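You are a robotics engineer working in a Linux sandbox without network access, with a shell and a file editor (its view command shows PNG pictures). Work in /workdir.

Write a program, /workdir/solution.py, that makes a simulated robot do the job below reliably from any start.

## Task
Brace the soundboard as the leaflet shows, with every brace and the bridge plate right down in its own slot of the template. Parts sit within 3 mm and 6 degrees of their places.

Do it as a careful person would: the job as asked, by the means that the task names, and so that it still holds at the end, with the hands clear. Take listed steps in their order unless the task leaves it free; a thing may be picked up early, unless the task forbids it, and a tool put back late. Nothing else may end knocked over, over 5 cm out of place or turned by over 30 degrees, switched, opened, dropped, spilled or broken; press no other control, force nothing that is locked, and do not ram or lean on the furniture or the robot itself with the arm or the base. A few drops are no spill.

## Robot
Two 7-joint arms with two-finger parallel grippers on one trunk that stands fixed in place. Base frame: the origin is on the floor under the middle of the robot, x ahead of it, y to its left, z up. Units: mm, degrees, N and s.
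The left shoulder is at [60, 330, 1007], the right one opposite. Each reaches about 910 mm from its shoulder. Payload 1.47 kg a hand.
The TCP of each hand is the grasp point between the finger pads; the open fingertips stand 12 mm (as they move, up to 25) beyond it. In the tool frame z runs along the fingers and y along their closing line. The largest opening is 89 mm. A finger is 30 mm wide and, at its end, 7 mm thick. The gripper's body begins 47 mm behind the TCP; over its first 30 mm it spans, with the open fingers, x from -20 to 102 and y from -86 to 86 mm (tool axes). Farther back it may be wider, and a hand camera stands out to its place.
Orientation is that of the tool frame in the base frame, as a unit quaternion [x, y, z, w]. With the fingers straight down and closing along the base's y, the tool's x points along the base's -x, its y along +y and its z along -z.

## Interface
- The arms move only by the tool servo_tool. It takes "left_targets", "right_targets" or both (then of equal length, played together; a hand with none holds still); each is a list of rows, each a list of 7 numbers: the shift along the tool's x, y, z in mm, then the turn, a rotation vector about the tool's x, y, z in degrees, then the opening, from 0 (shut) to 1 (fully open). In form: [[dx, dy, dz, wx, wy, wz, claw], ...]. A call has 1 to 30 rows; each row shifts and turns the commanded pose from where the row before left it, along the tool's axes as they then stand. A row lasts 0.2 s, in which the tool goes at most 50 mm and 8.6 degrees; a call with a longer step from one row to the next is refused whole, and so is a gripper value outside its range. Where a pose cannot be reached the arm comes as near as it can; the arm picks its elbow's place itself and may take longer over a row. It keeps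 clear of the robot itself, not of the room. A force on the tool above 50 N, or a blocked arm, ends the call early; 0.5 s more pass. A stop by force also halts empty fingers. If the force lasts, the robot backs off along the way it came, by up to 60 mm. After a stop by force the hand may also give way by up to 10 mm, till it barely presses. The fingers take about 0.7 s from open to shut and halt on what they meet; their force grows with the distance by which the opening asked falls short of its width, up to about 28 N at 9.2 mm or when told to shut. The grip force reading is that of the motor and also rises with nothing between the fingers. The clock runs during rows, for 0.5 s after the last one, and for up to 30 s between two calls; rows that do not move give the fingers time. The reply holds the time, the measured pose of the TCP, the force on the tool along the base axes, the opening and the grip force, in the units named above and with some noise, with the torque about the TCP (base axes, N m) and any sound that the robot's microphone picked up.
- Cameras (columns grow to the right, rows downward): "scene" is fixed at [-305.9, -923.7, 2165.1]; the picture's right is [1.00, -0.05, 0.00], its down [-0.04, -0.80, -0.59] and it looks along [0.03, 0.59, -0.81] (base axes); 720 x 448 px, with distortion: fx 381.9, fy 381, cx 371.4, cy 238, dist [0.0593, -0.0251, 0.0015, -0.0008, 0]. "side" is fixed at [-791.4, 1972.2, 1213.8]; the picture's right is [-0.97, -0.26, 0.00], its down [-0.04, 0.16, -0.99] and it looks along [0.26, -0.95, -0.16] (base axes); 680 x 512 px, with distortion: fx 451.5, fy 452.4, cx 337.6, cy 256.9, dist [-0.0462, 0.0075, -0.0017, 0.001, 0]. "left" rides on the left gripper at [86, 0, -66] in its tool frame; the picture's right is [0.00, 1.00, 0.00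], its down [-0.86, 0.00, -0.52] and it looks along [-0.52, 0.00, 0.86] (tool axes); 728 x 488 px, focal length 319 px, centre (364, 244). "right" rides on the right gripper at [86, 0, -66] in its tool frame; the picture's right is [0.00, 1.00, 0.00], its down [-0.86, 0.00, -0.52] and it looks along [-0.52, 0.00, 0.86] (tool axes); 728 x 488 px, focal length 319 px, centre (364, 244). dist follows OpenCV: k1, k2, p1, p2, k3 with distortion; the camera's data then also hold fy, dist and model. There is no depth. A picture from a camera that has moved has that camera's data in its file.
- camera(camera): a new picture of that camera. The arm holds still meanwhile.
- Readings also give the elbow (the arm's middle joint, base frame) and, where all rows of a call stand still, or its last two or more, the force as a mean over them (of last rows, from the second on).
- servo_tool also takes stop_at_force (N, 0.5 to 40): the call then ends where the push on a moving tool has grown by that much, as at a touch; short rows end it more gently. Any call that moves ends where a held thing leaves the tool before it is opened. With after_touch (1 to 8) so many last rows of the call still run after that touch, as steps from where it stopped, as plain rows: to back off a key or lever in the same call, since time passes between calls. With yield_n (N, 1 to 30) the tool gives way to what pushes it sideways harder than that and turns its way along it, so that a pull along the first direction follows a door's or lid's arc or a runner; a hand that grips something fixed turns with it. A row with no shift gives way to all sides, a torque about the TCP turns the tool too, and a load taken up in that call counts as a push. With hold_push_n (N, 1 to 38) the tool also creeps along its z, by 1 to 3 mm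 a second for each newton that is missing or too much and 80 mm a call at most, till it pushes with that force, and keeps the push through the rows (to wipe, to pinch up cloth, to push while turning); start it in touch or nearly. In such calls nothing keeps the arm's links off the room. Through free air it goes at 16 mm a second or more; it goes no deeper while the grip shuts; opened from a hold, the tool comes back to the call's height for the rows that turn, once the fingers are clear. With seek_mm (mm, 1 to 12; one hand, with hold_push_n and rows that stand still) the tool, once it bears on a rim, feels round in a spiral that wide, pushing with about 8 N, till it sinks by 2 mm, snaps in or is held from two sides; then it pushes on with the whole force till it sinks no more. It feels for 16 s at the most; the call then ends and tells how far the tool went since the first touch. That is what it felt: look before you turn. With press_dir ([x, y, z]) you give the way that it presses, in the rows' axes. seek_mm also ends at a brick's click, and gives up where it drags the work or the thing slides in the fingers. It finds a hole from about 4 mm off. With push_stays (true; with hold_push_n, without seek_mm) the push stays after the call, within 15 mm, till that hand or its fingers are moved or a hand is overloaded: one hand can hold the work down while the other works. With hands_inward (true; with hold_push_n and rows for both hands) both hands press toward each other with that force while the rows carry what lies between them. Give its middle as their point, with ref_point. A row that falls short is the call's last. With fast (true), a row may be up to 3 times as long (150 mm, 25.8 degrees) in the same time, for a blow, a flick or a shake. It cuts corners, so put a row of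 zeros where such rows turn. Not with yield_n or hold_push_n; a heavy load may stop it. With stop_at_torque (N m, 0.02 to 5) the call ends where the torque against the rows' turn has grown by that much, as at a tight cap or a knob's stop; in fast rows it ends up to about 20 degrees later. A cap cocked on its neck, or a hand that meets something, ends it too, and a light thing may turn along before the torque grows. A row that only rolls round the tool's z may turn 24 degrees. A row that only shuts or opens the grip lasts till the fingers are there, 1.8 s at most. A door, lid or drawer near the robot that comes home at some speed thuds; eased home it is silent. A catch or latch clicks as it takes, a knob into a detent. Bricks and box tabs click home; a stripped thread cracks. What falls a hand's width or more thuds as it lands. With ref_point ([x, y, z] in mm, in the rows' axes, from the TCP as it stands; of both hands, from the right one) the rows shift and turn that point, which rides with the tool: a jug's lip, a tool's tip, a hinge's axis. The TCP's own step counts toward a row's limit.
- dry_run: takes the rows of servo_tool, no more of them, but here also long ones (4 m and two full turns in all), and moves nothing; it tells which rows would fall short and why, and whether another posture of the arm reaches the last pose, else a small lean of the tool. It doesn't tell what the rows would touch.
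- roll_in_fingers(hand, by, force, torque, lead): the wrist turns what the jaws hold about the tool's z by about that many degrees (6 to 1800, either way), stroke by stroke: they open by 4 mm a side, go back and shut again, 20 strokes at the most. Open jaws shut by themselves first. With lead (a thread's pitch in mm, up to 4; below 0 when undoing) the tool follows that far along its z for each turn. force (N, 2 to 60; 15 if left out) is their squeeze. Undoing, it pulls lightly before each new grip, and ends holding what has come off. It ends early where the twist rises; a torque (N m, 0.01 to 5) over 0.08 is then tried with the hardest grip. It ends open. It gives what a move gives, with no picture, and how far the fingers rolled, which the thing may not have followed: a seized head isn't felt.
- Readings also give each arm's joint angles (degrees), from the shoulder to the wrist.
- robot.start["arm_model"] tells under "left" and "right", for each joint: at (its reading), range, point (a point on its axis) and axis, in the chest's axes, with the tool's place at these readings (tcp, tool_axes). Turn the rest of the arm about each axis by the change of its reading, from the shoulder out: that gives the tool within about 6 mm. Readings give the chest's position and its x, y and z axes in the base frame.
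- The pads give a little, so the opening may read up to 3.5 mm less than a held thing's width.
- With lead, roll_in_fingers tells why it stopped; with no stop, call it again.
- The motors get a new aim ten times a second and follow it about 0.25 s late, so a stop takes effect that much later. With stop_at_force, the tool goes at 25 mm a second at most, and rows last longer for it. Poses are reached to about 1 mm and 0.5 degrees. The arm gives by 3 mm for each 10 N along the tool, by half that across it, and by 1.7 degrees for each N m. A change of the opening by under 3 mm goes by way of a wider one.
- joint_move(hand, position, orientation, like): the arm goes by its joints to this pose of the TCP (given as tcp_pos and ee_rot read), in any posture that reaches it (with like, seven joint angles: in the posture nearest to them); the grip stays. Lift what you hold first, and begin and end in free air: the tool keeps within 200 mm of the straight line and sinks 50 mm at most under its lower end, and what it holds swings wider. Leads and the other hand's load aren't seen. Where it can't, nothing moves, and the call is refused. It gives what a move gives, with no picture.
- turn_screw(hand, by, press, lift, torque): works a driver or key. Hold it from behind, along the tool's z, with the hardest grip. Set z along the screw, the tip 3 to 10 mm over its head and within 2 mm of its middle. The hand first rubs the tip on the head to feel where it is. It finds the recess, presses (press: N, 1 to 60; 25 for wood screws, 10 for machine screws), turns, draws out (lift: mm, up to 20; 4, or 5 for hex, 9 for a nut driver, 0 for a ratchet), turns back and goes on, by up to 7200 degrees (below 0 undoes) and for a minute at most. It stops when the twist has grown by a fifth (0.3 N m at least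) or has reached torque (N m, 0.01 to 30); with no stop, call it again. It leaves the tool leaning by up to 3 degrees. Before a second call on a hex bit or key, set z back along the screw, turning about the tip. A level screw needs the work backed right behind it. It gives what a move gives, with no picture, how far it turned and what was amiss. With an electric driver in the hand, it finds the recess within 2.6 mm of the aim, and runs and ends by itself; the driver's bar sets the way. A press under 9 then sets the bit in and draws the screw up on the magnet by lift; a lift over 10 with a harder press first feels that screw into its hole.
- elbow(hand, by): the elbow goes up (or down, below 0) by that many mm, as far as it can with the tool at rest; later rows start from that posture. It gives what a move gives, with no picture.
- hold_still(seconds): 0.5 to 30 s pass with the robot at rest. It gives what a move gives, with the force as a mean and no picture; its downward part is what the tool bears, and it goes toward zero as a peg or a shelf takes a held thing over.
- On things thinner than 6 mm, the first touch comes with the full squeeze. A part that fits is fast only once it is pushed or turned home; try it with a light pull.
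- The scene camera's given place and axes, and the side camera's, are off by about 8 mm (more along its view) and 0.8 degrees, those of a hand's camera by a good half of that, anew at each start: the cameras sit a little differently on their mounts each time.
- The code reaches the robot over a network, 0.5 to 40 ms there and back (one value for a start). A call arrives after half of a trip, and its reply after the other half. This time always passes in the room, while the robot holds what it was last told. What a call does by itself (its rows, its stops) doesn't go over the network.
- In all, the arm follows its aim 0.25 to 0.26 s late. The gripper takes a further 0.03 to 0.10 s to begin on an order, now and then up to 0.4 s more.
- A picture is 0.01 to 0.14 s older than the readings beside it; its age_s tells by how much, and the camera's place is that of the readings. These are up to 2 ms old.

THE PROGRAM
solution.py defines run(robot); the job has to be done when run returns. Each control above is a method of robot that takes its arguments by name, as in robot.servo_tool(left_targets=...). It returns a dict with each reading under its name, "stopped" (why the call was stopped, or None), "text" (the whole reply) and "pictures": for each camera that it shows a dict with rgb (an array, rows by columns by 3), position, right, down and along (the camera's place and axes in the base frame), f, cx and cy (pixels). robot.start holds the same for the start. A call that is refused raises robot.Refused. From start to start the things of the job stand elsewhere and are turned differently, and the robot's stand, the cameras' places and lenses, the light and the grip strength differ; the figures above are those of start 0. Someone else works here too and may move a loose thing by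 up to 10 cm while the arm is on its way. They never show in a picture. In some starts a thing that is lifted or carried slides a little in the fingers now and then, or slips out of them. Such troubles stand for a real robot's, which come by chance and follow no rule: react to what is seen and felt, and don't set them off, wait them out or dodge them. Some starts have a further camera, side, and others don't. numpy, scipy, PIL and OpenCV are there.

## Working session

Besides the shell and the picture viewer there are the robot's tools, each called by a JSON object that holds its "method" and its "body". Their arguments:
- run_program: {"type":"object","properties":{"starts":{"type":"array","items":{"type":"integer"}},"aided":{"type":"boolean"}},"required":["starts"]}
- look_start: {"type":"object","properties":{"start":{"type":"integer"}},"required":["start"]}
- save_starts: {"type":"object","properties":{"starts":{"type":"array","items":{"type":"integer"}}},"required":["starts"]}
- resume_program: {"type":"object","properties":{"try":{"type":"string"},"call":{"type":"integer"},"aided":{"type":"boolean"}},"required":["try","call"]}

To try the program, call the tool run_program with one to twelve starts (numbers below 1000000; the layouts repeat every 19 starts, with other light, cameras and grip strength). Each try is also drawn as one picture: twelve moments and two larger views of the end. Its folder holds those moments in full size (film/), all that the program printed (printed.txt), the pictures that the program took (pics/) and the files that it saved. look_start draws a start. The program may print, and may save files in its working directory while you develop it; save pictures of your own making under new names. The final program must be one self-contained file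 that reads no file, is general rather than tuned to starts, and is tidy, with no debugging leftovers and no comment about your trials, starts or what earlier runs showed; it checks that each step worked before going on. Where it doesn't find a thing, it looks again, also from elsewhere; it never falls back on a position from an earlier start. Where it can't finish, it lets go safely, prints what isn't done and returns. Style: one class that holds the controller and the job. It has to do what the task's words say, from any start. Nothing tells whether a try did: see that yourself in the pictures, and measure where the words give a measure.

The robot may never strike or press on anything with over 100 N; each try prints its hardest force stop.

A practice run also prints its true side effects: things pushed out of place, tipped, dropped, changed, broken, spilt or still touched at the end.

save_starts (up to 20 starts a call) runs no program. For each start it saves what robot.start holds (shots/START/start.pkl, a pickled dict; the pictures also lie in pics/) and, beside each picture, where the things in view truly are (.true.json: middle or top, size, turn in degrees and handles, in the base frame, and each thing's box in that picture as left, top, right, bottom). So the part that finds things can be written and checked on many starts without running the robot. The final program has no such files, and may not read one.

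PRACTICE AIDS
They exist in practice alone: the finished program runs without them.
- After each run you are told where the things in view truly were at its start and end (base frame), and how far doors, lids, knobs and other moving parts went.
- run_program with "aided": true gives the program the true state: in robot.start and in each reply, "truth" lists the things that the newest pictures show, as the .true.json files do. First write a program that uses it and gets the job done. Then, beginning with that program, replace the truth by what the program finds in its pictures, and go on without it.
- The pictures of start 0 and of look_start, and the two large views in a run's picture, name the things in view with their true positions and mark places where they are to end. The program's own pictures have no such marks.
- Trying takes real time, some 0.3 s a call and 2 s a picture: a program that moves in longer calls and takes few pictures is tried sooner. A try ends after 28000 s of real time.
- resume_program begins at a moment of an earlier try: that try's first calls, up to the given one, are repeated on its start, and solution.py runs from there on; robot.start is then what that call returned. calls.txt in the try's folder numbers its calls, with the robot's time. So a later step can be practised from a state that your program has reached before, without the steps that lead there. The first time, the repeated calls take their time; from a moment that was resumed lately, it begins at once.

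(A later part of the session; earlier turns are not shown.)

```bash
cd /workdir && sed -n 860,1269p core.py
```

```text
        """
        frame, across, tall = underside(kind, quarters)
        for heading, offset, tilt in itertools.product((0, 180), offsets, (0, 6, 12, 18, 24, 30, 35, -6, -12, -18)):
            if kind == BRIDGING and quarters == 0 and abs(offset - NOTCH_AT) < 30:
                continue
            lowest = -PLATE_OVERREACH - 0.1 * abs(tilt) if kind == PLATE else 1 if quarters % 2 else TEMPLATE + 1.5
            tool = frame @ pose((offset, 0, 0), heading) @ tips_at(lowest, tilt, across)
            cost = abs(tilt) * (0.4 if tall > 14 else 1) + abs(offset) * (0.3 if kind == BRIDGING else 0.12)
            yield tool, across, tall - lowest, cost

    def room(self, points, skip):
        """How far points are from the other parts and from the steps of the board."""
        others = [distance_to(part, points) for part in self.loose + self.placed if part is not skip]
        return np.min(others + [distance_to_steps(points)], 0)

    def crowding(self, tool, opening, skip):
        """A cost for how near the fingers come to other things."""
        tip, half = fingertip(opening), opening / 2
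        points = apply(tool, [(x, side * (half + y), tip - z) for x in (-15, -7, 0, 7, 15) for side in (-1, 1)
                              for y, z in ((0, 0), (FINGER_THICKNESS, 0), (FINGER_THICKNESS, 8), (14, 17))])
        room = self.room(points, skip).min()
        return 12 * max(0, 3 - room) + 60 * (room < 0.5)

    def effort(self, hand, tool):
        """A cost for working at a pose; infinite where the arm can't."""
        stretches, rolls = zip(*(self.strain(hand, raised(tool, up)) for up in (0, 60)))
        if max(stretches) > MAX_STRETCH:
            return np.inf
        failures = sum(other == hand and norm(untwist(inv(tool) @ at)) < 15 for other, at in self.failed)
        return (max(0, max(stretches) - 612) * 0.5 + max(0, MIN_STRETCH - min(stretches)) * 0.3
                + max(0, rolls[0] - 140) * 0.5 + max(0, rolls[0] - 165) * 2 + 30 * failures)

    def transfers(self, part, quarters, goals, hands=tuple(HANDS), offsets=None):
        """The ways for one hand to take a part to one of the goals, the cheapest first."""
        if offsets is None:
            limit = 0 if part.kind == PLATE else min(100, SIZES[part.kind][0] / 2 - 14)
            offsets = np.linspace(-limit, limit, 2 * int(limit // 9) + 1)
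        jobs = []
        for (grip, width, depth, cost), hand in itertools.product(self.grips(part.kind, quarters, offsets), hands):
            taking = self.effort(hand, part.pose @ grip)
            for goal in goals if taking < np.inf else ():
                swing = abs(wrap(heading_of(goal @ grip) - heading_of(part.pose @ grip)))
                total = cost + taking + self.effort(hand, goal @ grip) + 0.01 * swing
                if total < np.inf:
                    jobs.append(Record(part=part, hand=hand, grip=grip, width=width, depth=depth, goal=goal, cost=total))
        jobs = sorted(jobs, key=lambda job: job.cost)[:120]
        for job in jobs:
            lifts = job.depth - SIZES[PLATE][2] + np.array([0, TEMPLATE]) if part.kind == PLATE else (0, 0)
            for at, lift, gap in zip((part.pose, job.goal), lifts, (GRASP_GAP, RELEASE_GAP)):
                job.cost += self.crowding(raised(at @ job.grip, lift), job.width + gap, part)
        return sorted(jobs, key=lambda job: job.cost)

    def handovers(self, part, goals):
        """The ways for one hand to pick up a toppled brace and for the other to take it over a quarter turn on."""
        length, quarters = SIZES[part.kind][0], quarter_turns(part.pose)
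        up = 1 if quarters < 3 else -1
        middle = apply(inv(self.template["left"]), (self.shoulder["left"] + self.shoulder["right"]) / 2) + (460, 0, 0)
        place = (min(middle[0], LEAFLET_X - 10 - length / 2), middle[1], HANDOVER_HEIGHT)
        offsets = np.arange(21, min(length / 2, 70), 12)
        for (giver, taker), yaw, end in itertools.product(itertools.permutations(HANDS), (0, -25, 25), (1, -1)):
            yaw += 0 if up == HANDS[giver] else 180
            held = Record(kind=part.kind, pose=pose(place, yaw, roll=90 * quarters - 45 * up))
            firsts = self.transfers(part, quarters, [held.pose], [giver], end * offsets)
            seconds = self.transfers(held, (quarters - up) % 4, goals, [taker], -end * offsets) if firsts else []
            for first, second in itertools.product(firsts[:8], seconds[:8]):
                axis = [(0, 0, 15), (0, 0, -30)]
                if np.min(end * (apply(first.grip, axis) - apply(second.grip, axis))[:, 0]) > 41:
                    yield first, second

    @staticmethod
    def relay_spots(kind):
        """Flat, free places to lay a part down on its way: the board's margin, or the still empty template."""
        spots = [((-175, -100, BOARD), 90)]
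        if kind in X_BRACES:
            spots = [((-40, y, TEMPLATE), 0) for y in (-192, 215)]
        elif SIZES[kind][0] < 100:
            spots += [((-168, -35, BOARD), 90), ((-162, -35, BOARD), 55), ((-162, -35, BOARD), 125)]
        return [pose(at, yaw + turn) for at, yaw in spots for turn in (0, 180)]

    def plans(self, part, goals):
        """The sequences of jobs that take a part toward the goals; one that is upside down first goes on its side."""
        quarters = quarter_turns(part.pose)
        if quarters == 2:
            goals = [spot @ inv(underside(part.kind, 1)[0]) for spot in self.relay_spots(part.kind)]
        return list(self.handovers(part, goals)) if quarters else [(job,) for job in self.transfers(part, 0, goals)[:1]]

    def choose(self, kind, slot):
        """The jobs that next bring a part of this kind to the slot, or to a relay spot on the way there."""
        goals = [slot] if kind in (*X_BRACES, PLATE) else [slot, slot @ pose(yaw=180)]
        parts = [part for part in self.loose if part.kind == kind]
        parts = [part for part in parts if on_board(part.pose[:3, 3])] or parts
        options = [(sum(job.cost for job in jobs), jobs) for part in parts for jobs in self.plans(part, goals)]
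        if min((cost for cost, _ in options), default=np.inf) > 45:
            for spot in self.relay_spots(kind):
                onward = self.transfers(Record(kind=kind, pose=spot), 0, goals)
                options += [(sum(job.cost for job in jobs) + onward[0].cost + 35, jobs)
                            for part in parts if onward for jobs in self.plans(part, [spot])]
        for job in min(options, key=lambda option: option[0], default=(0, ()))[1]: dbg("plan", kind, job.hand, "cost", job.cost, "from", P(job.part.pose), "to", P(job.goal), "grip", P(job.grip))  # dbg
        return min(options, key=lambda option: option[0], default=(0, None))[1]

    def awkwardness(self, part):
        """A cost for picking a part up where it lies."""
        jobs = self.transfers(part, quarter_turns(part.pose), [part.pose])
        return jobs[0].cost if jobs else 300

    def touches(self, part):
        """The ways to put the shut fingertips on a part's top."""
        frame, _, tall = underside(part.kind, quarter_turns(part.pose))
        along = bearing(part.pose[:2, 0])
        for hand, aside in itertools.product(HANDS, (0, -5, 5)):
            spot = apply(part.pose @ frame, (0, aside, tall))
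            outward = self.outward(hand, spot)
            for heading, tilt in ((along, 0), (along + 180, 0), (outward, 15), (outward, 30)):
                tool = pose(spot, heading) @ tips_at(0, tilt, 0)
                cost = self.effort(hand, tool) + self.crowding(raised(tool, -2.5), 0, part) + tilt + abs(aside)
                yield Record(hand=hand, tool=tool, cost=cost)

    def slides(self, part, touch):
        """The ways to drag a part over its support, each with a cost for the way and for picking it up after."""
        body, centre = apply(part.pose, solid_edges(part.kind)[0]), pose(part.pose[:3, 3])
        body[:, 2] = np.maximum(body[:, 2], body[:, 2].min() + 2.5)
        turns = (0, -40, 40) if SIZES[part.kind][0] < 100 else (0,)
        for direction, distance, turn in itertools.product(range(0, 360, 30), (20, 45, 80), turns):
            shift = apply(pose(yaw=direction), (distance, 0, 0))
            motions = [centre @ pose(share * shift, share * turn) @ inv(centre)
                       for share in np.linspace(0, 1, distance // 5 + 1)[1:]]
            hits = sum((self.room(apply(motion, body), part) < 0.2).sum() for motion in motions)
            cost = 2 * hits + 0.15 * (distance + abs(turn)) + self.effort(touch.hand, motions[-1] @ touch.tool)
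            if cost < 100:
                ends = [Record(kind=part.kind, pose=motions[index] @ part.pose) for index in (-2, -1)]
                yield Record(motion=motions[-1], cost=cost + np.mean([self.awkwardness(end) for end in ends]))

    @staticmethod
    def route(job):
        """The tool's way from the part to above its goal; it keeps the part's ends away from the leaflet."""
        part, half = job.part, SIZES[job.part.kind][0] / 2
        gap = untwist(inv(job.goal) @ part.pose)
        if part.kind != PLATE and norm(gap[:2]) < 8 and abs(gap[5]) < 5:
            lifted = at_least(raised(part.pose, 3), TEMPLATE + 3)
            return [at @ job.grip for at in (lifted, at_least(job.goal, lifted[2, 3]))]
        start = at_least(raised(part.pose, 20), CARRY_HEIGHT + abs(part.pose[2, 0]) * half)
        back = pose((min(0, LEAFLET_X - half - abs(job.grip[0, 3]) - start[0, 3]), 0, 0)) @ start
        return [at @ job.grip for at in (start, back, at_least(job.goal, CARRY_HEIGHT))]

    # ---- Handling ----

    def holds(self, job):
        return -4 < self.readings[job.hand + "_gripper_width"] - job.width < 1.5

    def grasp(self, job, approach, opening):
        """Brings the open fingers over the part and shuts them; tells whether they hold it."""
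        hand, target = job.hand, job.part.pose @ job.grip
        self.move(hand, approach, opening=opening, step=8)
        down = False
        for force in (5, 12):
            if not down:
                self.move(hand, target, step=3, stop_at_force=force)
                down = norm(self.tool(hand)[:3, 3] - target[:3, 3]) < job.depth - 1.5
        if down:
            self.set_fingers(hand, 0)
            x, _, z, _, pitch, _ = untwist(inv(target) @ self.tool(hand))
            dbg("gripped", self.readings[hand + "_gripper_width"], self.readings[hand + "_grasp_force"], self.readings[hand + "_force"], "rel", untwist(inv(target) @ self.tool(hand)))  # dbg
            if self.holds(job):
                job.grip = job.grip @ twist((x, 0, z, 0, pitch, 0))
                return True
            self.set_fingers(hand, opening)
        dbg("GRASP FAILED", untwist(inv(target) @ self.tool(hand)), self.readings[hand + "_gripper_width"], self.readings["text"][-300:])  # dbg
        self.move(hand, approach, step=8)
        return False

    def take(self, job):
        """Checks that the way is in reach and that the part still lies where it was seen, then grips it."""
        hand, part = job.hand, job.part
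        self.use(hand)
        hover = raised(part.pose @ job.grip, 60)
        way = [part.pose @ job.grip, *self.route(job), job.goal @ job.grip]
        if not (self.travel(hand, hover) and self.reachable(hand, *way)):
            self.settle_arm(hand, hover)
            if not (self.move(hand, hover) and self.reachable(hand, *way)):
                return False
        view = self.picture(hand)
        fresh = self.refine(part.kind, part.seen, [view])
        dbg("fresh", view.n, untwist(inv(part.seen) @ fresh.pose), fresh.support, fresh.count)  # dbg
        if fresh.support < 0.55 or fresh.count < 12:
            dbg("NOT THERE")  # dbg
            return False
        part.pose = squared(part.kind, self.refine(part.kind, fresh.pose, [view] + part.views).pose)
        return self.grasp(job, raised(part.pose @ job.grip, 24), job.width + GRASP_GAP)

    def carry(self, job):
        """Lifts the part and brings it over its goal, or else back; tells whether it is still held."""
        hand, way = job.hand, self.route(job)
        self.move(hand, way[0], step=12)
        if self.holds(job) and not self.move(hand, *way[1:], step=22, turn=6) and self.holds(job):
            self.failed.append((hand, job.part.pose @ job.grip))
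            self.settle_arm(hand, way[-1])
            if not self.move(hand, way[-1], step=22, turn=6) and self.holds(job):
                job.goal = job.part.pose
                if not self.move(hand, *way[1::-1], step=22, turn=6) and self.holds(job):
                    raise RuntimeError(f"the {hand} arm is stuck")
        return self.holds(job)

    def hand_over(self, first, second):
        """Has the other hand take the part out of the one that holds it."""
        second.part.pose = self.tool(first.hand) @ inv(first.grip)
        target, opening = second.part.pose @ second.grip, second.width + 18
        self.travel(second.hand, target @ pose((0, 0, -80)), opening)
        if not (self.holds(first) and self.grasp(second, target @ pose((0, 0, -25)), opening)):
            self.move(second.hand, target @ pose((0, 0, -80)))
            self.park(second.hand)
            return False
        self.set_fingers(first.hand, first.width + 12)
        self.move(first.hand, self.tool(first.hand) @ pose((0, 0, -70)), step=15)
        self.park(first.hand)
        return True

    def press(self, job, offset, entry):
        """Lowers the part at an offset from its goal till it bears; gives the height at which it stays."""
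        hand, target = job.hand, job.goal @ pose((*offset, 0)) @ job.grip
        height = self.tool(hand)[2, 3] - target[2, 3]
        lift = min(entry, height + 2)
        self.move(hand, raised(self.tool(hand), lift - height), raised(target, lift), raised(target, -3),
                  step=1.2, stop_at_force=8)
        dbg("touch", offset, self.tool(hand)[2, 3] - target[2, 3], untwist(inv(job.goal) @ self.tool(hand) @ inv(job.grip)), self.readings[hand + "_force"], self.readings[hand + "_ft_torque"])  # dbg
        return self.tool(hand)[2, 3] - target[2, 3]

    def set_down(self, job, in_slot):
        """Lowers the part, feels for the way into its slot if it stays high, rubs it home and lets go."""
        hand, kind = job.hand, job.part.kind
        target, feel = job.goal @ job.grip, in_slot and kind != PLATE
        entry = min(22 if kind in (BRIDGING, PLATE) else 11, self.tool(hand)[2, 3] - target[2, 3])
        self.move(hand, raised(target, entry), step=6, stop_at_force=8)
        best, probes = np.zeros(2), iter(PROBES if feel else ())
        lowest = height = self.press(job, best, entry)
        while height > 1 and self.holds(job) and (probe := next(probes, None)):
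            height = self.press(job, best + probe, entry)
            if height < lowest - 1.2:
                best, lowest, probes = best + probe, height, iter(PROBES)
        if height > lowest + 0.5:
            height = self.press(job, best, entry)
        if feel and -0.2 < height < 3:
            self.move(hand, *[job.goal @ pose((best[0] + shift, best[1], height - 2)) @ job.grip
                              for shift in (0, 1.5, -1.5, 0)], step=0.8)
            dbg("wiggle", untwist(inv(job.goal) @ self.tool(hand) @ inv(job.grip)), self.readings[hand + "_force"])  # dbg
        self.set_fingers(hand, job.width + RELEASE_GAP)
        self.move(hand, raised(self.tool(hand), 30), step=8)

    def touch_down(self, hand, touch, depth, force):
        """Lowers the shut fingertips onto a part, by at most the depth beyond where they should meet it."""
        self.use(hand)
        self.travel(hand, raised(touch, 45), 0)
        self.move(hand, raised(touch, 6), step=8, stop_at_force=15)
        self.move(hand, raised(touch, -depth), step=1.2, stop_at_force=force)

    def rub_home(self, job, start):
        """Pushes the plate along and down into its slot with the shut fingers; tells whether it is down."""
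        hand = job.hand
        touch = raised(job.grip, job.depth) @ pose((0, 0, fingertip(job.width) - fingertip(0)))
        self.touch_down(hand, start @ touch, 1.5, 10)
        shifts = ((0, 0), (1.5, 0), (0, 1.5), (-1.5, 0), (0, -1.5), (0, 0))
        self.move(hand, *[job.goal @ pose((*shift, -1.5)) @ touch for shift in shifts], step=1.2, turn=1)
        height = self.tool(hand)[2, 3] - (job.goal @ touch)[2, 3]
        dbg("rub", height, self.readings[hand + "_force"], self.readings[hand + "_gripper_width"])  # dbg
        self.move(hand, raised(self.tool(hand), 30), step=8)
        return height < 1.5

    def drag_clear(self, part, needed):
        """Drags a part that is hard to get at to a better place nearby; gives that place, or None if it stays."""
        others = [(hand, at) for hand, at in self.failed if distance_to(part, at[:3, 3]) > 30]
        bearable = np.inf if needed else self.awkwardness(part) + 30 * (len(self.failed) - len(others)) - 45
        touch = min(self.touches(part), key=lambda way: way.cost)
        if bearable < 0 or touch.cost == np.inf:
            return None
        slide = min(self.slides(part, touch), key=lambda way: way.cost, default=None)
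        if slide is None or slide.cost > bearable:
            dbg("NO DRAG", bearable, slide and slide.cost)  # dbg
            return None
        dbg("DRAG", part.kind, touch.hand, "bearable", bearable, "touch", touch.cost, "slide", slide.cost, P(part.pose), "to", P(slide.motion @ part.pose))  # dbg
        self.failed = others
        self.touch_down(touch.hand, touch.tool, 10, 4)
        pressed = raised(self.tool(touch.hand), -3)
        self.move(touch.hand, pressed, slide.motion @ pressed, step=4, turn=3, stop_at_force=20)
        self.move(touch.hand, raised(self.tool(touch.hand), 30), step=8)
        return (slide.motion @ part.pose)[:3, 3]

    def inspect(self, hand, kind, slot):
        """Looks from two sides whether a part is right down in its slot; one that only lies there is listed loose."""
        along = bearing(slot[:2, 0])
        heading = min((along, along + 180), key=lambda h: abs(wrap(h - heading_of(self.tool(hand)))))
        distance = 130 + 0.3 * SIZES[kind][0]
        views = [self.look(hand, slot[:3, 3], heading, distance, aside=side * 0.3 * distance) for side in (-1, 1)]
        dbg_truth(self, hand, slot[:3, 3])  # dbg
        if self.seated(kind, slot, views):
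            return "seated"
        guess = raised(slot, 3)
        fit = fit_edges(cues_for(kind, guess), guess, views, (3, 3, 3, 0, 2, 3), (5, 3, 1.5, 1))
        dbg("near?", untwist(inv(slot) @ fit.pose), fit.support, fit.count)  # dbg
        if fit.support < (0.7 if kind == PLATE else 0.9) or fit.count < 30 or fit.pose[2, 3] < -2:
            return "missing"
        self.list_loose(kind, fit.pose, views)
        return "loose"

    def let_go(self, hand):
        """Sets down whatever the hand holds, right where it is."""
        if self.opening[hand] == 0 and self.readings[hand + "_gripper_width"] > 3:
            here = self.tool(hand)
            self.move(hand, raised(here, BENCH + 25 - here[2, 3]), step=3, stop_at_force=5)
            self.set_fingers(hand, self.readings[hand + "_gripper_width"] + 10)
            self.move(hand, raised(self.tool(hand), 40), step=8)

    # ---- The job ----

    def attempt(self, jobs, slot):
        """Carries out a plan. Gives the job with which it ended, and the pose in which it left the part."""
        job = jobs[0]
        gap = untwist(inv(slot) @ job.part.pose)
        if job.part.kind == PLATE and norm(gap[:2]) < 8 and gap[2] < 7 and norm(gap[3:]) < 10:
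            job.goal = slot
            return job, slot if self.rub_home(job, job.part.pose) else None
        if not self.take(job):
            self.failed.append((job.hand, job.part.pose @ job.grip))
            return job, None
        held = self.carry(job)
        if held and len(jobs) > 1 and job.goal is not job.part.pose:
            if self.hand_over(*jobs):
                job = jobs[1]
            else:
                self.failed.append((jobs[1].hand, jobs[1].part.pose @ jobs[1].grip))
                job.part.pose, job.goal = job.goal, job.part.pose
            held = self.carry(job)
        if not held:
            dbg("LOST", (self.tool(job.hand) @ inv(job.grip))[:3, 3])  # dbg
            return job, None
        in_slot = norm(job.goal[:3, 3] - slot[:3, 3]) < 1
        self.set_down(job, in_slot)
        if in_slot and job.part.kind == PLATE and not self.rub_home(job, slot):
            return job, None
        return job, job.goal

    def fill(self, kind, slot):
        """Brings a part a step nearer to its slot, and seeks it anew if it isn't where it should be then."""
        jobs = self.choose(kind, slot)
        part = jobs[0].part if jobs else next((part for part in self.loose if part.kind == kind), None)
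        self.loose = [other for other in self.loose if other is not part]
        elsewhere = part is not None and norm((part.pose - slot)[:2, 3]) > 8
        spot = self.drag_clear(part, not jobs) if elsewhere else None
        if jobs and spot is None:
            job, left_at = self.attempt(jobs, slot)
            spot = (self.tool(job.hand) @ inv(job.grip))[:3, 3]
            if left_at is not None and norm((left_at - slot)[:3, 3]) > 1:
                self.list_loose(kind, left_at)
                return
            state = "missing" if left_at is None else self.inspect(job.hand, kind, slot)
            if state == "seated":
                self.placed.append(Record(kind=kind, pose=slot, hand=job.hand))
            if state != "missing":
                return
        if spot is None or not self.search(kind, spot):
            self.search_everywhere(kind)

    def review(self):
        """Looks over the whole board and strikes off the parts that are not down in their slots.

        While there are loose parts, one of them may hide a placed part; that one then stays listed.
        """
        views = self.views_around(np.array([0.0, 15, 0]), 270)
        for part in [part for part in self.placed if not self.seated(part.kind, part.pose, views)]:
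            state = self.inspect(part.hand, part.kind, part.pose)
            if state != "seated":
                self.placed = [other for other in self.placed if other is not part]
            if state == "missing" and not self.search(part.kind, part.pose[:3, 3]) and self.loose:
                self.placed.append(part)

    def open_slots(self):
        return [index for index, (_, x, y, _) in enumerate(SLOTS)
                if not any(np.allclose(part.pose[:2, 3], (x, y)) for part in self.placed)]

    def fill_slots(self):
        """Works on the first open slot till a look over the whole board shows none."""
        tries = collections.Counter()
        while self.open_slots():
            index = self.open_slots()[0]
            kind, x, y, yaw = SLOTS[index]
            tries[index] += 1
            if tries[index] > MAX_TRIES:
                raise RuntimeError(f"the {kind} could not be set")
            dbg("=====", kind)  # dbg
            self.fill(kind, pose((x, y, 0), yaw))
            if not self.open_slots() or (index in self.open_slots() and tries[index] % 4 == 0):
                self.review()

    def run(self):
        try:
            self.find_template()
            for hand in ("right", "left"):
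                self.calibrate(hand)
                self.survey(hand)
            self.fill_slots()
        except (RuntimeError, self.robot.Refused) as trouble:
            print("Stopped:", trouble)
            for hand in HANDS:
                self.let_go(hand)
        for hand in HANDS:
            self.park(hand)
        missing = [SLOTS[index][0] for index in self.open_slots()]
        print("Not set: " + ", ".join(missing) if missing else "All the parts are down in their slots.")


def run(robot):
    Bracer(robot).run()
```

```bash
cd /workdir && cat bench.py; echo ------; cat t11.py; echo ------; cat harvest.py; echo -----; cat stress.py; echo ----; cat lg2.sh; cat b0.txt b1.txt; cat ed.py; cat devtail.py; cat build.py
```

```text
import sys,glob,pickle,io,contextlib,cv2,numpy as np,time
import dev; from dev import *
dev.dbg_image=lambda *a:None
def load(f):
    c=pickle.load(open(f,'rb')); b=Bracer.__new__(Bracer); b.template,b.mount=c['template'],c['mount']
    b.gains=c.get('gains') or {**pickle.load(open('gains0.pkl','rb')),**pickle.load(open('gains1.pkl','rb'))}[c['run'].split('_')[1]]
    b.loose=[Record(kind=k,pose=p) for k,p in c['loose']]; b.placed=[Record(kind=k,pose=p) for k,p in c['placed']]
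    views=[];truth={}
    for n,k,r in c['shots']:
        b.readings=r; h=k['camera']; p=r['pictures'][h]; views.append(b.view_of(h,{**p,'rgb':cv2.imdecode(p['rgb'],1)}))
        for t in r.get('truth') or []:
            if t['name']==c['kind']: truth[tuple(t['centre'])]=(apply(inv(b.template[h]),t['centre']),t['tilt'])
    known=[apply(p.pose,(0,0,SIZES[p.kind][2]/2)) for p in b.loose+b.placed if p.kind==c['kind']]
    truth=[t for t in truth.values() if all(norm(t[0]-k)>4 for k in known)]
    return b,c,views,truth
if __name__=='__main__':
  fs=sorted(glob.glob('cases/*.pkl'))
  for f in fs[int(sys.argv[1])::int(sys.argv[2])]:
    b,c,views,truth=load(f); kind=c['kind']; L=SIZES[kind][0]; t0=time.time()
    with contextlib.redirect_stdout(io.StringIO()): fits=list(b.candidates(kind,views,c['spot']))
    for x in fits: x.err=min([norm(apply(x.pose,(0,0,SIZES[kind][2]/2))-t[0]) for t in truth],default=99)
    key=lambda x:x.support*x.count
    good=max([x for x in fits if x.err<2.6],key=key,default=None); bad=max([x for x in fits if x.err>=2.6 and x.support>0.6],key=key,default=None)
    s=lambda x:'-' if x is None else f'sup {x.support:.2f} n/L {x.count/L:.2f} err {x.err:.1f} roll {P(x.pose)[5]:.0f}'
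    print(f[6:-4],kind[:8],'truth',[(np.round(t[0]).astype(int).tolist(),t[1]) for t in truth],'| good',s(good),'| bad',s(bad),f'{time.time()-t0:.0f}s',flush=True)
------
import sys; from bench import *; from mont import mont
ims=[]
for f in sys.argv[1:]:
    b,c,views,truth=load(f); kind=c['kind']; length=SIZES[kind][0]; spot=c['spot']
    xs, ys = (middle + np.arange(-150 - length / 2, 150 + length / 2, 2) for middle in spot[:2])
    heights = np.arange(BENCH + 3, 44, 2.5); m=b.matter(kind,views,xs,ys,heights)
    top=(m>0.5)*np.arange(1,len(heights)+1)[:,None,None]; top=top.max(0)
    im=cv2.applyColorMap(np.uint8(top*10),cv2.COLORMAP_JET)*(top>0)[...,None]; im=cv2.resize(im,(800,800),interpolation=cv2.INTER_NEAREST); s=800/len(xs)
    for t in truth: cv2.circle(im,(int((t[0][0]-xs[0])/2*s),int((t[0][1]-ys[0])/2*s)),25,(255,255,255),1)
    for i,(u,v,y) in enumerate(best_matches(cv2.GaussianBlur(m.max(0),(0,0),1),kind,14)): cv2.putText(im,str(i),(int(u*s),int(v*s)),0,0.6,(255,255,255),2)
    ims.append(im)
cv2.imwrite('v/a.png',np.hstack(ims))
------
"""Replays runs with their own code and stores the state at each search."""
import sys,pickle,importlib.util,io,contextlib,cv2,os,numpy as np
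class End(Exception): pass
class Fake:
    class Refused(Exception): pass
    def __init__(s,d,m): s.start,s.calls=pickle.load(open(d+'/rec.pkl','rb')); s.i=0; s.m=m
    def __getattr__(s,name):
        def call(**k):
            if s.i>=len(s.calls): raise End()
            n,k0,r=s.calls[s.i]
            if n!=name:
                if name=='joint_move': raise s.Refused()
                print('DIVERGED',s.i,file=sys.stderr); raise End()
            s.i+=1; s.m._S.calls.append(None)
            r=dict(r); r['pictures']={h:{**c,'rgb':cv2.imdecode(c['rgb'],1)} for h,c in r['pictures'].items()}
            return r
        return call
for d in sys.argv[1:]:
    spec=importlib.util.spec_from_file_location('m',d+'/solution.py'); m=importlib.util.module_from_spec(spec); spec.loader.exec_module(m)
    m._S.out='v'; m.dbg_image=lambda *a:None
    cases=[]; orig=m.Bracer.search; seen={}
    def search(self,kind,spot,*a,**k):
        i0=self.robot.i; st=dict(kind=kind,spot=np.array(spot),template=dict(self.template),mount=dict(self.mount),gains=dict(self.gains),
            loose=[(p.kind,p.pose) for p in self.loose],placed=[(p.kind,p.pose) for p in self.placed],run=d)
        r=orig(self,kind,spot,*a,**k)
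        st['shots']=[(*self.robot.calls[i][:2],{**self.robot.calls[i-1][2],**self.robot.calls[i][2]}) for i in range(i0,self.robot.i) if self.robot.calls[i][0]=='camera']; st['n']=self.robot.i
        cases.append(st)
        if len(cases)>=int(os.environ.get('MAXC',9)): raise End()
        return r
    m.Bracer.search=search
    with contextlib.redirect_stdout(io.StringIO()):
        try: m.Bracer(Fake(d,m)).run()
        except End: pass
    os.makedirs('cases',exist_ok=True)
    for c in cases: pickle.dump(c,open(f"cases/{d.split('/')[-1]}_{c['n']:03d}.pkl",'wb'))
    print(d,len(cases))
-----


# ---------------- development only: drops parts to practise finding them again ----------------
_carry = Bracer.carry
def _dropping_carry(self, job):
    if not hasattr(self, "rng"):
        self.rng = np.random.default_rng(int(abs(self.robot.start["left_tcp_pos"][0] * 10 + self.robot.start["right_tcp_pos"][1] * 1000)))
        self.dropped = set()
    q = quarter_turns(job.part.pose); lying = abs(wrap(roll_of(job.part.pose) - 90 * q)) < 20
    key = (job.part.kind, len(self.placed), q % 2)
    if key not in self.dropped and lying:
        self.dropped.add(key)
        if self.rng.random() < DROP_CHANCE:
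            hand, way = job.hand, self.route(job)
            self.move(hand, way[0], step=12)
            rows = self.rows(hand, way[1:], 22, 6, True)
            cut = int(np.clip(self.rng.uniform(0.1, 1.0) * len(rows), 1, len(rows)))
            roll = 0 if job.part.kind == PLATE else self.rng.choice(ROLLS)
            rows = rows[:cut]
            if q: rows, roll = [], self.rng.choice([-42, 42])
            if roll:
                rows += [[0, 0, 0, roll / 5, 0, 0, 0]] * 5
            rows += [[0, 0, 0, 0, 0, 0, (job.width + 25) / 89]] * 3
            self.opening[hand] = job.width + 25
            self.servo(hand, rows)
            self.move(hand, raised(self.tool(hand), 15))
            self.set_fingers(hand, 0)
            dbg("DROPPED", job.part.kind, "roll", roll, P(self.tool(hand) @ inv(job.grip)))
            return self.holds(job)
    return _carry(self, job)
Bracer.carry = _dropping_carry
DROP_CHANCE, ROLLS = 0.33, [0, 0, 0, 35, -35]
----
#!/bin/bash
grep "DRAG\|DROPPED\|FOUND\|LOST\|FAILED\|NOT THERE\|ASTRAY\|REFUSED\|near?\|dry\|] plan.*\(75\.\|-3\.  \)" "$1/log.txt" | sed 's/\(GRASP FAILED [^]]*\] [0-9.]*\).*/\1/; s/  */ /g' | cut -c1-${2:-150}
Traceback (most recent call last):
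  File "/workdir/harvest.py", line 32, in <module>
    try: m.Bracer(Fake(d,m)).run()
         ~~~~~~~~~~~~~~~~~~~~~~~^^
  File "/workdir/runs/010_start1/solution.py", line 1146, in run
    self.fill(kind, pose((x, y, 0), yaw))
    ~~~~~~~~~^^^^^^^^^^^^^^^^^^^^^^^^^^^^
  File "/workdir/runs/010_start1/solution.py", line 1112, in fill
    elif state == "missing" and not self.search(kind, spot):
                                    ~~~~~~~~~~~^^^^^^^^^^^^
  File "/workdir/harvest.py", line 23, in search
    i0=self.robot.i; st=dict(kind=kind,spot=np.array(spot),template=dict(self.template),mount=dict(self.mount),gains=dict(self.gains),
                                                                                                                          ^^^^^^^^^^
AttributeError: 'Bracer' object has no attribute 'gains'. Did you mean: 'grips'?
runs/012_start14 7
runs/012_start1009 7
runs/012_start1001 7
runs/012_start1011 7
Traceback (most recent call last):
  File "/workdir/harvest.py", line 32, in <module>
    try: m.Bracer(Fake(d,m)).run()
         ~~~~~~~~~~~~~~~~~~~~~~~^^
  File "/workdir/runs/010_start13/solution.py", line 1146, in run
    self.fill(kind, pose((x, y, 0), yaw))
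    ~~~~~~~~~^^^^^^^^^^^^^^^^^^^^^^^^^^^^
  File "/workdir/runs/010_start13/solution.py", line 1112, in fill
    elif state == "missing" and not self.search(kind, spot):
                                    ~~~~~~~~~~~^^^^^^^^^^^^
  File "/workdir/harvest.py", line 23, in search
    i0=self.robot.i; st=dict(kind=kind,spot=np.array(spot),template=dict(self.template),mount=dict(self.mount),gains=dict(self.gains),
                                                                                                                          ^^^^^^^^^^
AttributeError: 'Bracer' object has no attribute 'gains'. Did you mean: 'grips'?
import re,sys
class Ed:
    def __init__(s,f='core.py'): s.f=f; s.t=open(f).read()
    def rep(s,a,b):
        assert s.t.count(a)==1,(s.t.count(a),a); s.t=s.t.replace(a,b)
    def span(s,name):
        m=re.search(r'^( *)(@[^\n]*\n *)?def '+name+r'\(',s.t,re.M); assert m,name
        ind=len(m.group(1)); rest=s.t[m.end():]
        e=re.search(r'\n\n+(?= {0,%d}\S)'%ind,rest); return m.start(),(m.end()+e.start()+1 if e else len(s.t))
    def fn(s,name,new):
        a,b=s.span(name); s.t=s.t[:a]+new.strip('\n')+'\n'+s.t[b:]
    def after(s,name,new):
        a,b=s.span(name); top=not s.t[a:].startswith(' '); s.t=s.t[:b]+('\n\n' if top else '\n')+new.strip('\n')+'\n'+s.t[b:]
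    def drop(s,name):
        a,b=s.span(name); s.t=s.t[:a]+s.t[b:].lstrip('\n')
    def save(s): open(s.f,'w').write(s.t)


# ---------------- development harness ----------------
import pickle, traceback, time, os
np.set_printoptions(precision=2, suppress=True, linewidth=200)
_S = Record(calls=[], n=0, imgs=0, out=".", views={})
def _fmt(v):
    if isinstance(v, (float, np.floating)): return f"{v:.2f}"
    if isinstance(v, dict): return "{" + ", ".join(f"{k}: {_fmt(x)}" for k, x in v.items()) + "}"
    return str(v)
_S.log = None
def dbg(*a): print(f"[{len(_S.calls)}]", *map(_fmt, a), file=_S.log, flush=True)
def P(T): return np.r_[T[:3, 3], Rotation.from_matrix(T[:3, :3]).as_euler("ZYX", degrees=True)]
def dbg_picture(view):
    if getattr(_S, "keep", False): _S.views[len(_S.calls)] = view
    view.n = len(_S.calls)
    return view
def dbg_truth(b, hand, near=None, kind=None):
    """True poses in the template's frame."""
    for t in b.readings.get("truth") or []:
        if isinstance(t, dict) and "centre" in t:
            c = apply(inv(b.template[hand]), t["centre"])
            if (near is None or norm(c - near) < 25) and kind in (None, t["name"]): dbg("   truth", t["name"], c, t["yaw"], t.get("tilt"), t.get("foot_top_z"))
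def dbg_image(name, im):
    cv2.imwrite(os.path.join(_S.out, f"dbg_{len(_S.calls):03d}_{name}.png"), np.uint8(im))
class _Rec:
    def __init__(s, robot): s._r = robot; s.start = robot.start; s.Refused = robot.Refused
    def __getattr__(s, name):
        def call(**k):
            r = getattr(s._r, name)(**k)
            q = dict(r); q["pictures"] = {h: {**c, "rgb": cv2.imencode(".png", c["rgb"])[1]} for h, c in r.get("pictures", {}).items()}
            _S.calls.append((name, k, q)); return r
        return call
_run = run
def run(robot):
    t0 = time.process_time(); _S.log = open("log.txt", "w")
    try: _run(_Rec(robot))
    except Exception: traceback.print_exc(); print(traceback.format_exc())
    finally:
        pickle.dump((robot.start, _S.calls), open("rec.pkl", "wb")); print("cpu", time.process_time() - t0, "calls", len(_S.calls))
import sys,re
src=open('core.py').read()
if len(sys.argv)>1 and sys.argv[1]=='final':
    out=''.join(l for l in src.splitlines(True) if not l.rstrip().endswith('# dbg'))
else:
    out=src+open('devtail.py').read()
    open('dev.py','w').write(out)
    for extra in sys.argv[1:]: out+=open(extra).read()
compile(out,'solution.py','exec')
open('solution.py','w').write(out)
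```

```bash
cd /workdir && python3 build.py stress.py && ls cases | tr '\n' ' '
```

```text
008_start13_128.pkl 008_start15_114.pkl 008_start15_154.pkl 008_start2_400.pkl 008_start2_412.pkl 008_start2_472.pkl 008_start5_129.pkl 008_start5_148.pkl 008_start5_167.pkl 009_start10_118.pkl 009_start10_174.pkl 009_start10_305.pkl 009_start10_384.pkl 009_start10_495.pkl 009_start11_086.pkl 009_start11_174.pkl 009_start11_207.pkl 009_start11_302.pkl 009_start11_426.pkl 009_start11_475.pkl 009_start11_559.pkl 009_start11_571.pkl 009_start11_608.pkl 009_start1_171.pkl 009_start1_226.pkl 009_start1_261.pkl 009_start6_086.pkl 009_start6_142.pkl 009_start6_237.pkl 009_start6_288.pkl 009_start6_373.pkl 009_start6_473.pkl 009_start7_143.pkl 009_start7_229.pkl 009_start7_318.pkl 009_start7_397.pkl 009_start7_438.pkl 009_start7_542.pkl 010_start11_086.pkl 010_start11_149.pkl 010_start11_171.pkl 010_start11_265.pkl 010_start13_129.pkl 010_start14_128.pkl 010_start14_167.pkl 012_start1001_087.pkl 012_start1001_126.pkl 012_start1001_138.pkl 012_start1001_151.pkl 012_start1001_164.pkl 012_start1001_177.pkl 012_start1001_190.pkl 012_start1007_109.pkl 012_start1007_221.pkl 012_start1007_304.pkl 012_start1007_347.pkl 012_start1009_152.pkl 012_start1009_173.pkl 012_start1009_275.pkl 012_start1009_296.pkl 012_start1009_317.pkl 012_start1009_390.pkl 012_start1009_410.pkl 012_start1011_086.pkl 012_start1011_186.pkl 012_start1011_357.pkl 012_start1011_378.pkl 012_start1011_448.pkl 012_start1011_468.pkl 012_start1011_488.pkl 012_start1016_087.pkl 012_start1017_086.pkl 012_start1017_161.pkl 012_start1017_183.pkl 012_start1019_126.pkl 012_start14_140.pkl 012_start14_161.pkl 012_start14_182.pkl 012_start14_230.pkl 012_start14_273.pkl 012_start14_370.pkl 012_start14_414.pkl 
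```

{"method": "run_program", "body": {"starts": [1016,1017,1019,1011], "aided": true}}

```text
start 1016: the program ran to its end; ended at 1201 s after 507 calls; force stops 0; side effects: br x over on the floor; picture: runs/017_start1016/film.png
truly, at the start (base frame, mm): notched brace middle [674.0, 331.0, 748.0], turned 5.0 degrees; bridging brace middle [730.0, -253.0, 748.0], turned 0.0 degrees; wide brace middle [569.0, 397.0, 748.0], turned -1.0 degrees; long tone bar middle [670.0, 433.0, 748.0], turned 180.0 degrees; short tone bar middle [614.0, 510.0, 748.0], turned -147.0 degrees; finger brace middle [503.0, -314.0, 748.0], turned 15.0 degrees; stub brace middle [629.0, -285.0, 748.0], turned 11.0 degrees; stub brace middle [734.0, -310.0, 748.0], turned 15.0 degrees; finger brace middle [525.0, -409.0, 748.0], turned 121.0 degrees; stub brace middle [598.0, -378.0, 748.0], turned 21.0 degrees; stub brace middle [696.0, -379.0, 748.0], turned -5.0 degrees; bridge plate middle [677.0, -458.0, 755.0], turned -63.0 degrees
truly, at the end (base frame, mm): notched brace middle [644.0, 46.0, 769.0], turned -45.0 degrees; bridging brace middle [331.0, -93.0, 33.0], turned 171.0 degrees; wide brace middle [569.0, 397.0, 748.0], turned -1.0 degrees; long tone bar middle [670.0, 433.0, 748.0], turned 180.0 degrees; short tone bar middle [614.0, 510.0, 748.0], turned -147.0 degrees; finger brace middle [503.0, -314.0, 748.0], turned 15.0 degrees; stub brace middle [629.0, -285.0, 748.0], turned 11.0 degrees; stub brace middle [734.0, -310.0, 748.0], turned 15.0 degrees; finger brace middle [525.0, -409.0, 748.0], turned 121.0 degrees; stub brace middle [598.0, -378.0, 748.0], turned 21.0 degrees; stub brace middle [696.0, -379.0, 748.0], turned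 -5.0 degrees; bridge plate middle [677.0, -458.0, 755.0], turned -63.0 degrees; plate rest middle [677.0, -458.0, 747.0], turned -63.0 degrees
Stopped: no bridging brace was found
Not set: bridging brace, bridge plate, long tone bar, short tone bar, finger brace, finger brace, wide brace, stub brace, stub brace, stub brace, stub brace
cpu 508.582720417 calls 505

start 1017: the program ran to its end; ended at 1829 s after 971 calls; force stops 0; side effects: none; picture: runs/017_start1017/film.png
truly, at the start (base frame, mm): notched brace middle [731.0, 264.0, 748.0], turned -2.0 degrees; bridging brace middle [637.0, -377.0, 748.0], turned 3.0 degrees; wide brace middle [597.0, 349.0, 748.0], turned 175.0 degrees; long tone bar middle [573.0, 211.0, 748.0], turned 1.0 degrees; short tone bar middle [587.0, 480.0, 748.0], turned -43.0 degrees; finger brace middle [509.0, -419.0, 748.0], turned 8.0 degrees; stub brace middle [604.0, -422.0, 748.0], turned 8.0 degrees; stub brace middle [786.0, -430.0, 748.0], turned 5.0 degrees; finger brace middle [496.0, -455.0, 748.0], turned 9.0 degrees; stub brace middle [635.0, -457.0, 748.0], turned 7.0 degrees; stub brace middle [704.0, -475.0, 748.0], turned 1.0 degrees; bridge plate middle [610.0, -526.0, 755.0], turned -94.0 degrees
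truly, at the end (base frame, mm): notched brace middle [644.0, -54.0, 769.0], turned -45.0 degrees; bridging brace middle [696.0, -53.0, 769.0], turned -135.0 degrees; wide brace middle [670.0, -243.0, 769.0], turned -180.0 degrees; long tone bar middle [662.0, 67.0, 769.0], turned -22.0 degrees; short tone bar middle [714.0, 99.0, 769.0], turned 158.0 degrees; finger brace middle [580.0, -58.0, 769.0], turned 25.0 degrees; stub brace middle [545.0, -8.0, 769.0], turned 25.0 degrees; stub brace middle [606.0, -199.0, 769.0], turned 90.0 degrees; finger brace middle [761.0, -59.0, 769.0], turned 155.0 degrees; stub brace middle [734.0, -199.0, 769.0], turned 90.0 degrees; stub brace middle [796.0, -7.0, 769.0], turned 155.0 degrees; bridge plate middle [670.0, -17.0, 762.0], turned -90.0 degrees; plate rest middle [610.0, -526.0, 747.0], turned -94.0 degrees
All the parts are down in their slots.
cpu 184.897005876 calls 971

start 1019: the program ran to its end; ended at 1290 s after 694 calls; force stops 0; side effects: none; picture: runs/017_start1019/film.png
truly, at the start (base frame, mm): notched brace middle [743.0, 167.0, 748.0], turned 1.0 degrees; bridging brace middle [657.0, -402.0, 748.0], turned 0.0 degrees; wide brace middle [590.0, 217.0, 748.0], turned -1.0 degrees; long tone bar middle [720.0, 274.0, 748.0], turned 3.0 degrees; short tone bar middle [590.0, 364.0, 748.0], turned 152.0 degrees; finger brace middle [516.0, -453.0, 748.0], turned -9.0 degrees; stub brace middle [617.0, -478.0, 748.0], turned 5.0 degrees; stub brace middle [831.0, -475.0, 748.0], turned 25.0 degrees; finger brace middle [595.0, -561.0, 748.0], turned 13.0 degrees; stub brace middle [694.0, -472.0, 748.0], turned 17.0 degrees; stub brace middle [764.0, -476.0, 748.0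], turned -20.0 degrees; bridge plate middle [745.0, -588.0, 755.0], turned -102.0 degrees
truly, at the end (base frame, mm): notched brace middle [643.0, -104.0, 769.0], turned -45.0 degrees; bridging brace middle [696.0, -104.0, 769.0], turned -135.0 degrees; wide brace middle [670.0, -293.0, 769.0], turned 0.0 degrees; long tone bar middle [663.0, 18.0, 769.0], turned -21.0 degrees; short tone bar middle [713.0, 49.0, 769.0], turned 159.0 degrees; finger brace middle [760.0, -109.0, 769.0], turned -25.0 degrees; stub brace middle [734.0, -249.0, 769.0], turned 90.0 degrees; stub brace middle [606.0, -249.0, 769.0], turned 90.0 degrees; finger brace middle [579.0, -108.0, 769.0], turned -155.0 degrees; stub brace middle [544.0, -58.0, 769.0], turned 25.0 degrees; stub brace middle [796.0, -57.0, 769.0], turned -25.0 degrees; bridge plate middle [670.0, -67.0, 762.0], turned -90.0 degrees; plate rest middle [745.0, -587.0, 747.0], turned -102.0 degrees
All the parts are down in their slots.
cpu 227.58533267299998 calls 694

start 1011: the program ran to its end; ended at 900 s after 493 calls; force stops 0; side effects: none; picture: runs/017_start1011/film.png
truly, at the start (base frame, mm): notched brace middle [577.0, 288.0, 748.0], turned -178.0 degrees; bridging brace middle [677.0, -323.0, 748.0], turned 2.0 degrees; wide brace middle [536.0, 323.0, 748.0], turned -2.0 degrees; long tone bar middle [605.0, 501.0, 748.0], turned 174.0 degrees; short tone bar middle [507.0, 402.0, 748.0], turned 169.0 degrees; finger brace middle [450.0, -367.0, 748.0], turned 6.0 degrees; stub brace middle [534.0, -358.0, 748.0], turned 3.0 degrees; stub brace middle [614.0, -378.0, 748.0], turned -14.0 degrees; finger brace middle [479.0, -422.0, 748.0], turned -6.0 degrees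; stub brace middle [656.0, -448.0, 748.0], turned 1.0 degrees; stub brace middle [761.0, -402.0, 748.0], turned -22.0 degrees; bridge plate middle [625.0, -531.0, 755.0], turned -54.0 degrees
truly, at the end (base frame, mm): notched brace middle [594.0, -4.0, 769.0], turned -45.0 degrees; bridging brace middle [647.0, -4.0, 769.0], turned -135.0 degrees; wide brace middle [620.0, -193.0, 769.0], turned -180.0 degrees; long tone bar middle [612.0, 118.0, 769.0], turned 159.0 degrees; short tone bar middle [663.0, 149.0, 769.0], turned 159.0 degrees; finger brace middle [710.0, -8.0, 769.0], turned 155.0 degrees; stub brace middle [494.0, 42.0, 769.0], turned -155.0 degrees; stub brace middle [684.0, -149.0, 769.0], turned -90.0 degrees; finger brace middle [530.0, -8.0, 769.0], turned 25.0 degrees; stub brace middle [556.0, -149.0, 769.0], turned 90.0 degrees; stub brace middle [746.0, 43.0, 769.0], turned -25.0 degrees; bridge plate middle [620.0, 33.0, 762.0], turned -90.0 degrees; plate rest middle [625.0, -531.0, 747.0], turned -54.0 degrees
All the parts are down in their slots.
cpu 152.84992611799998 calls 493
```

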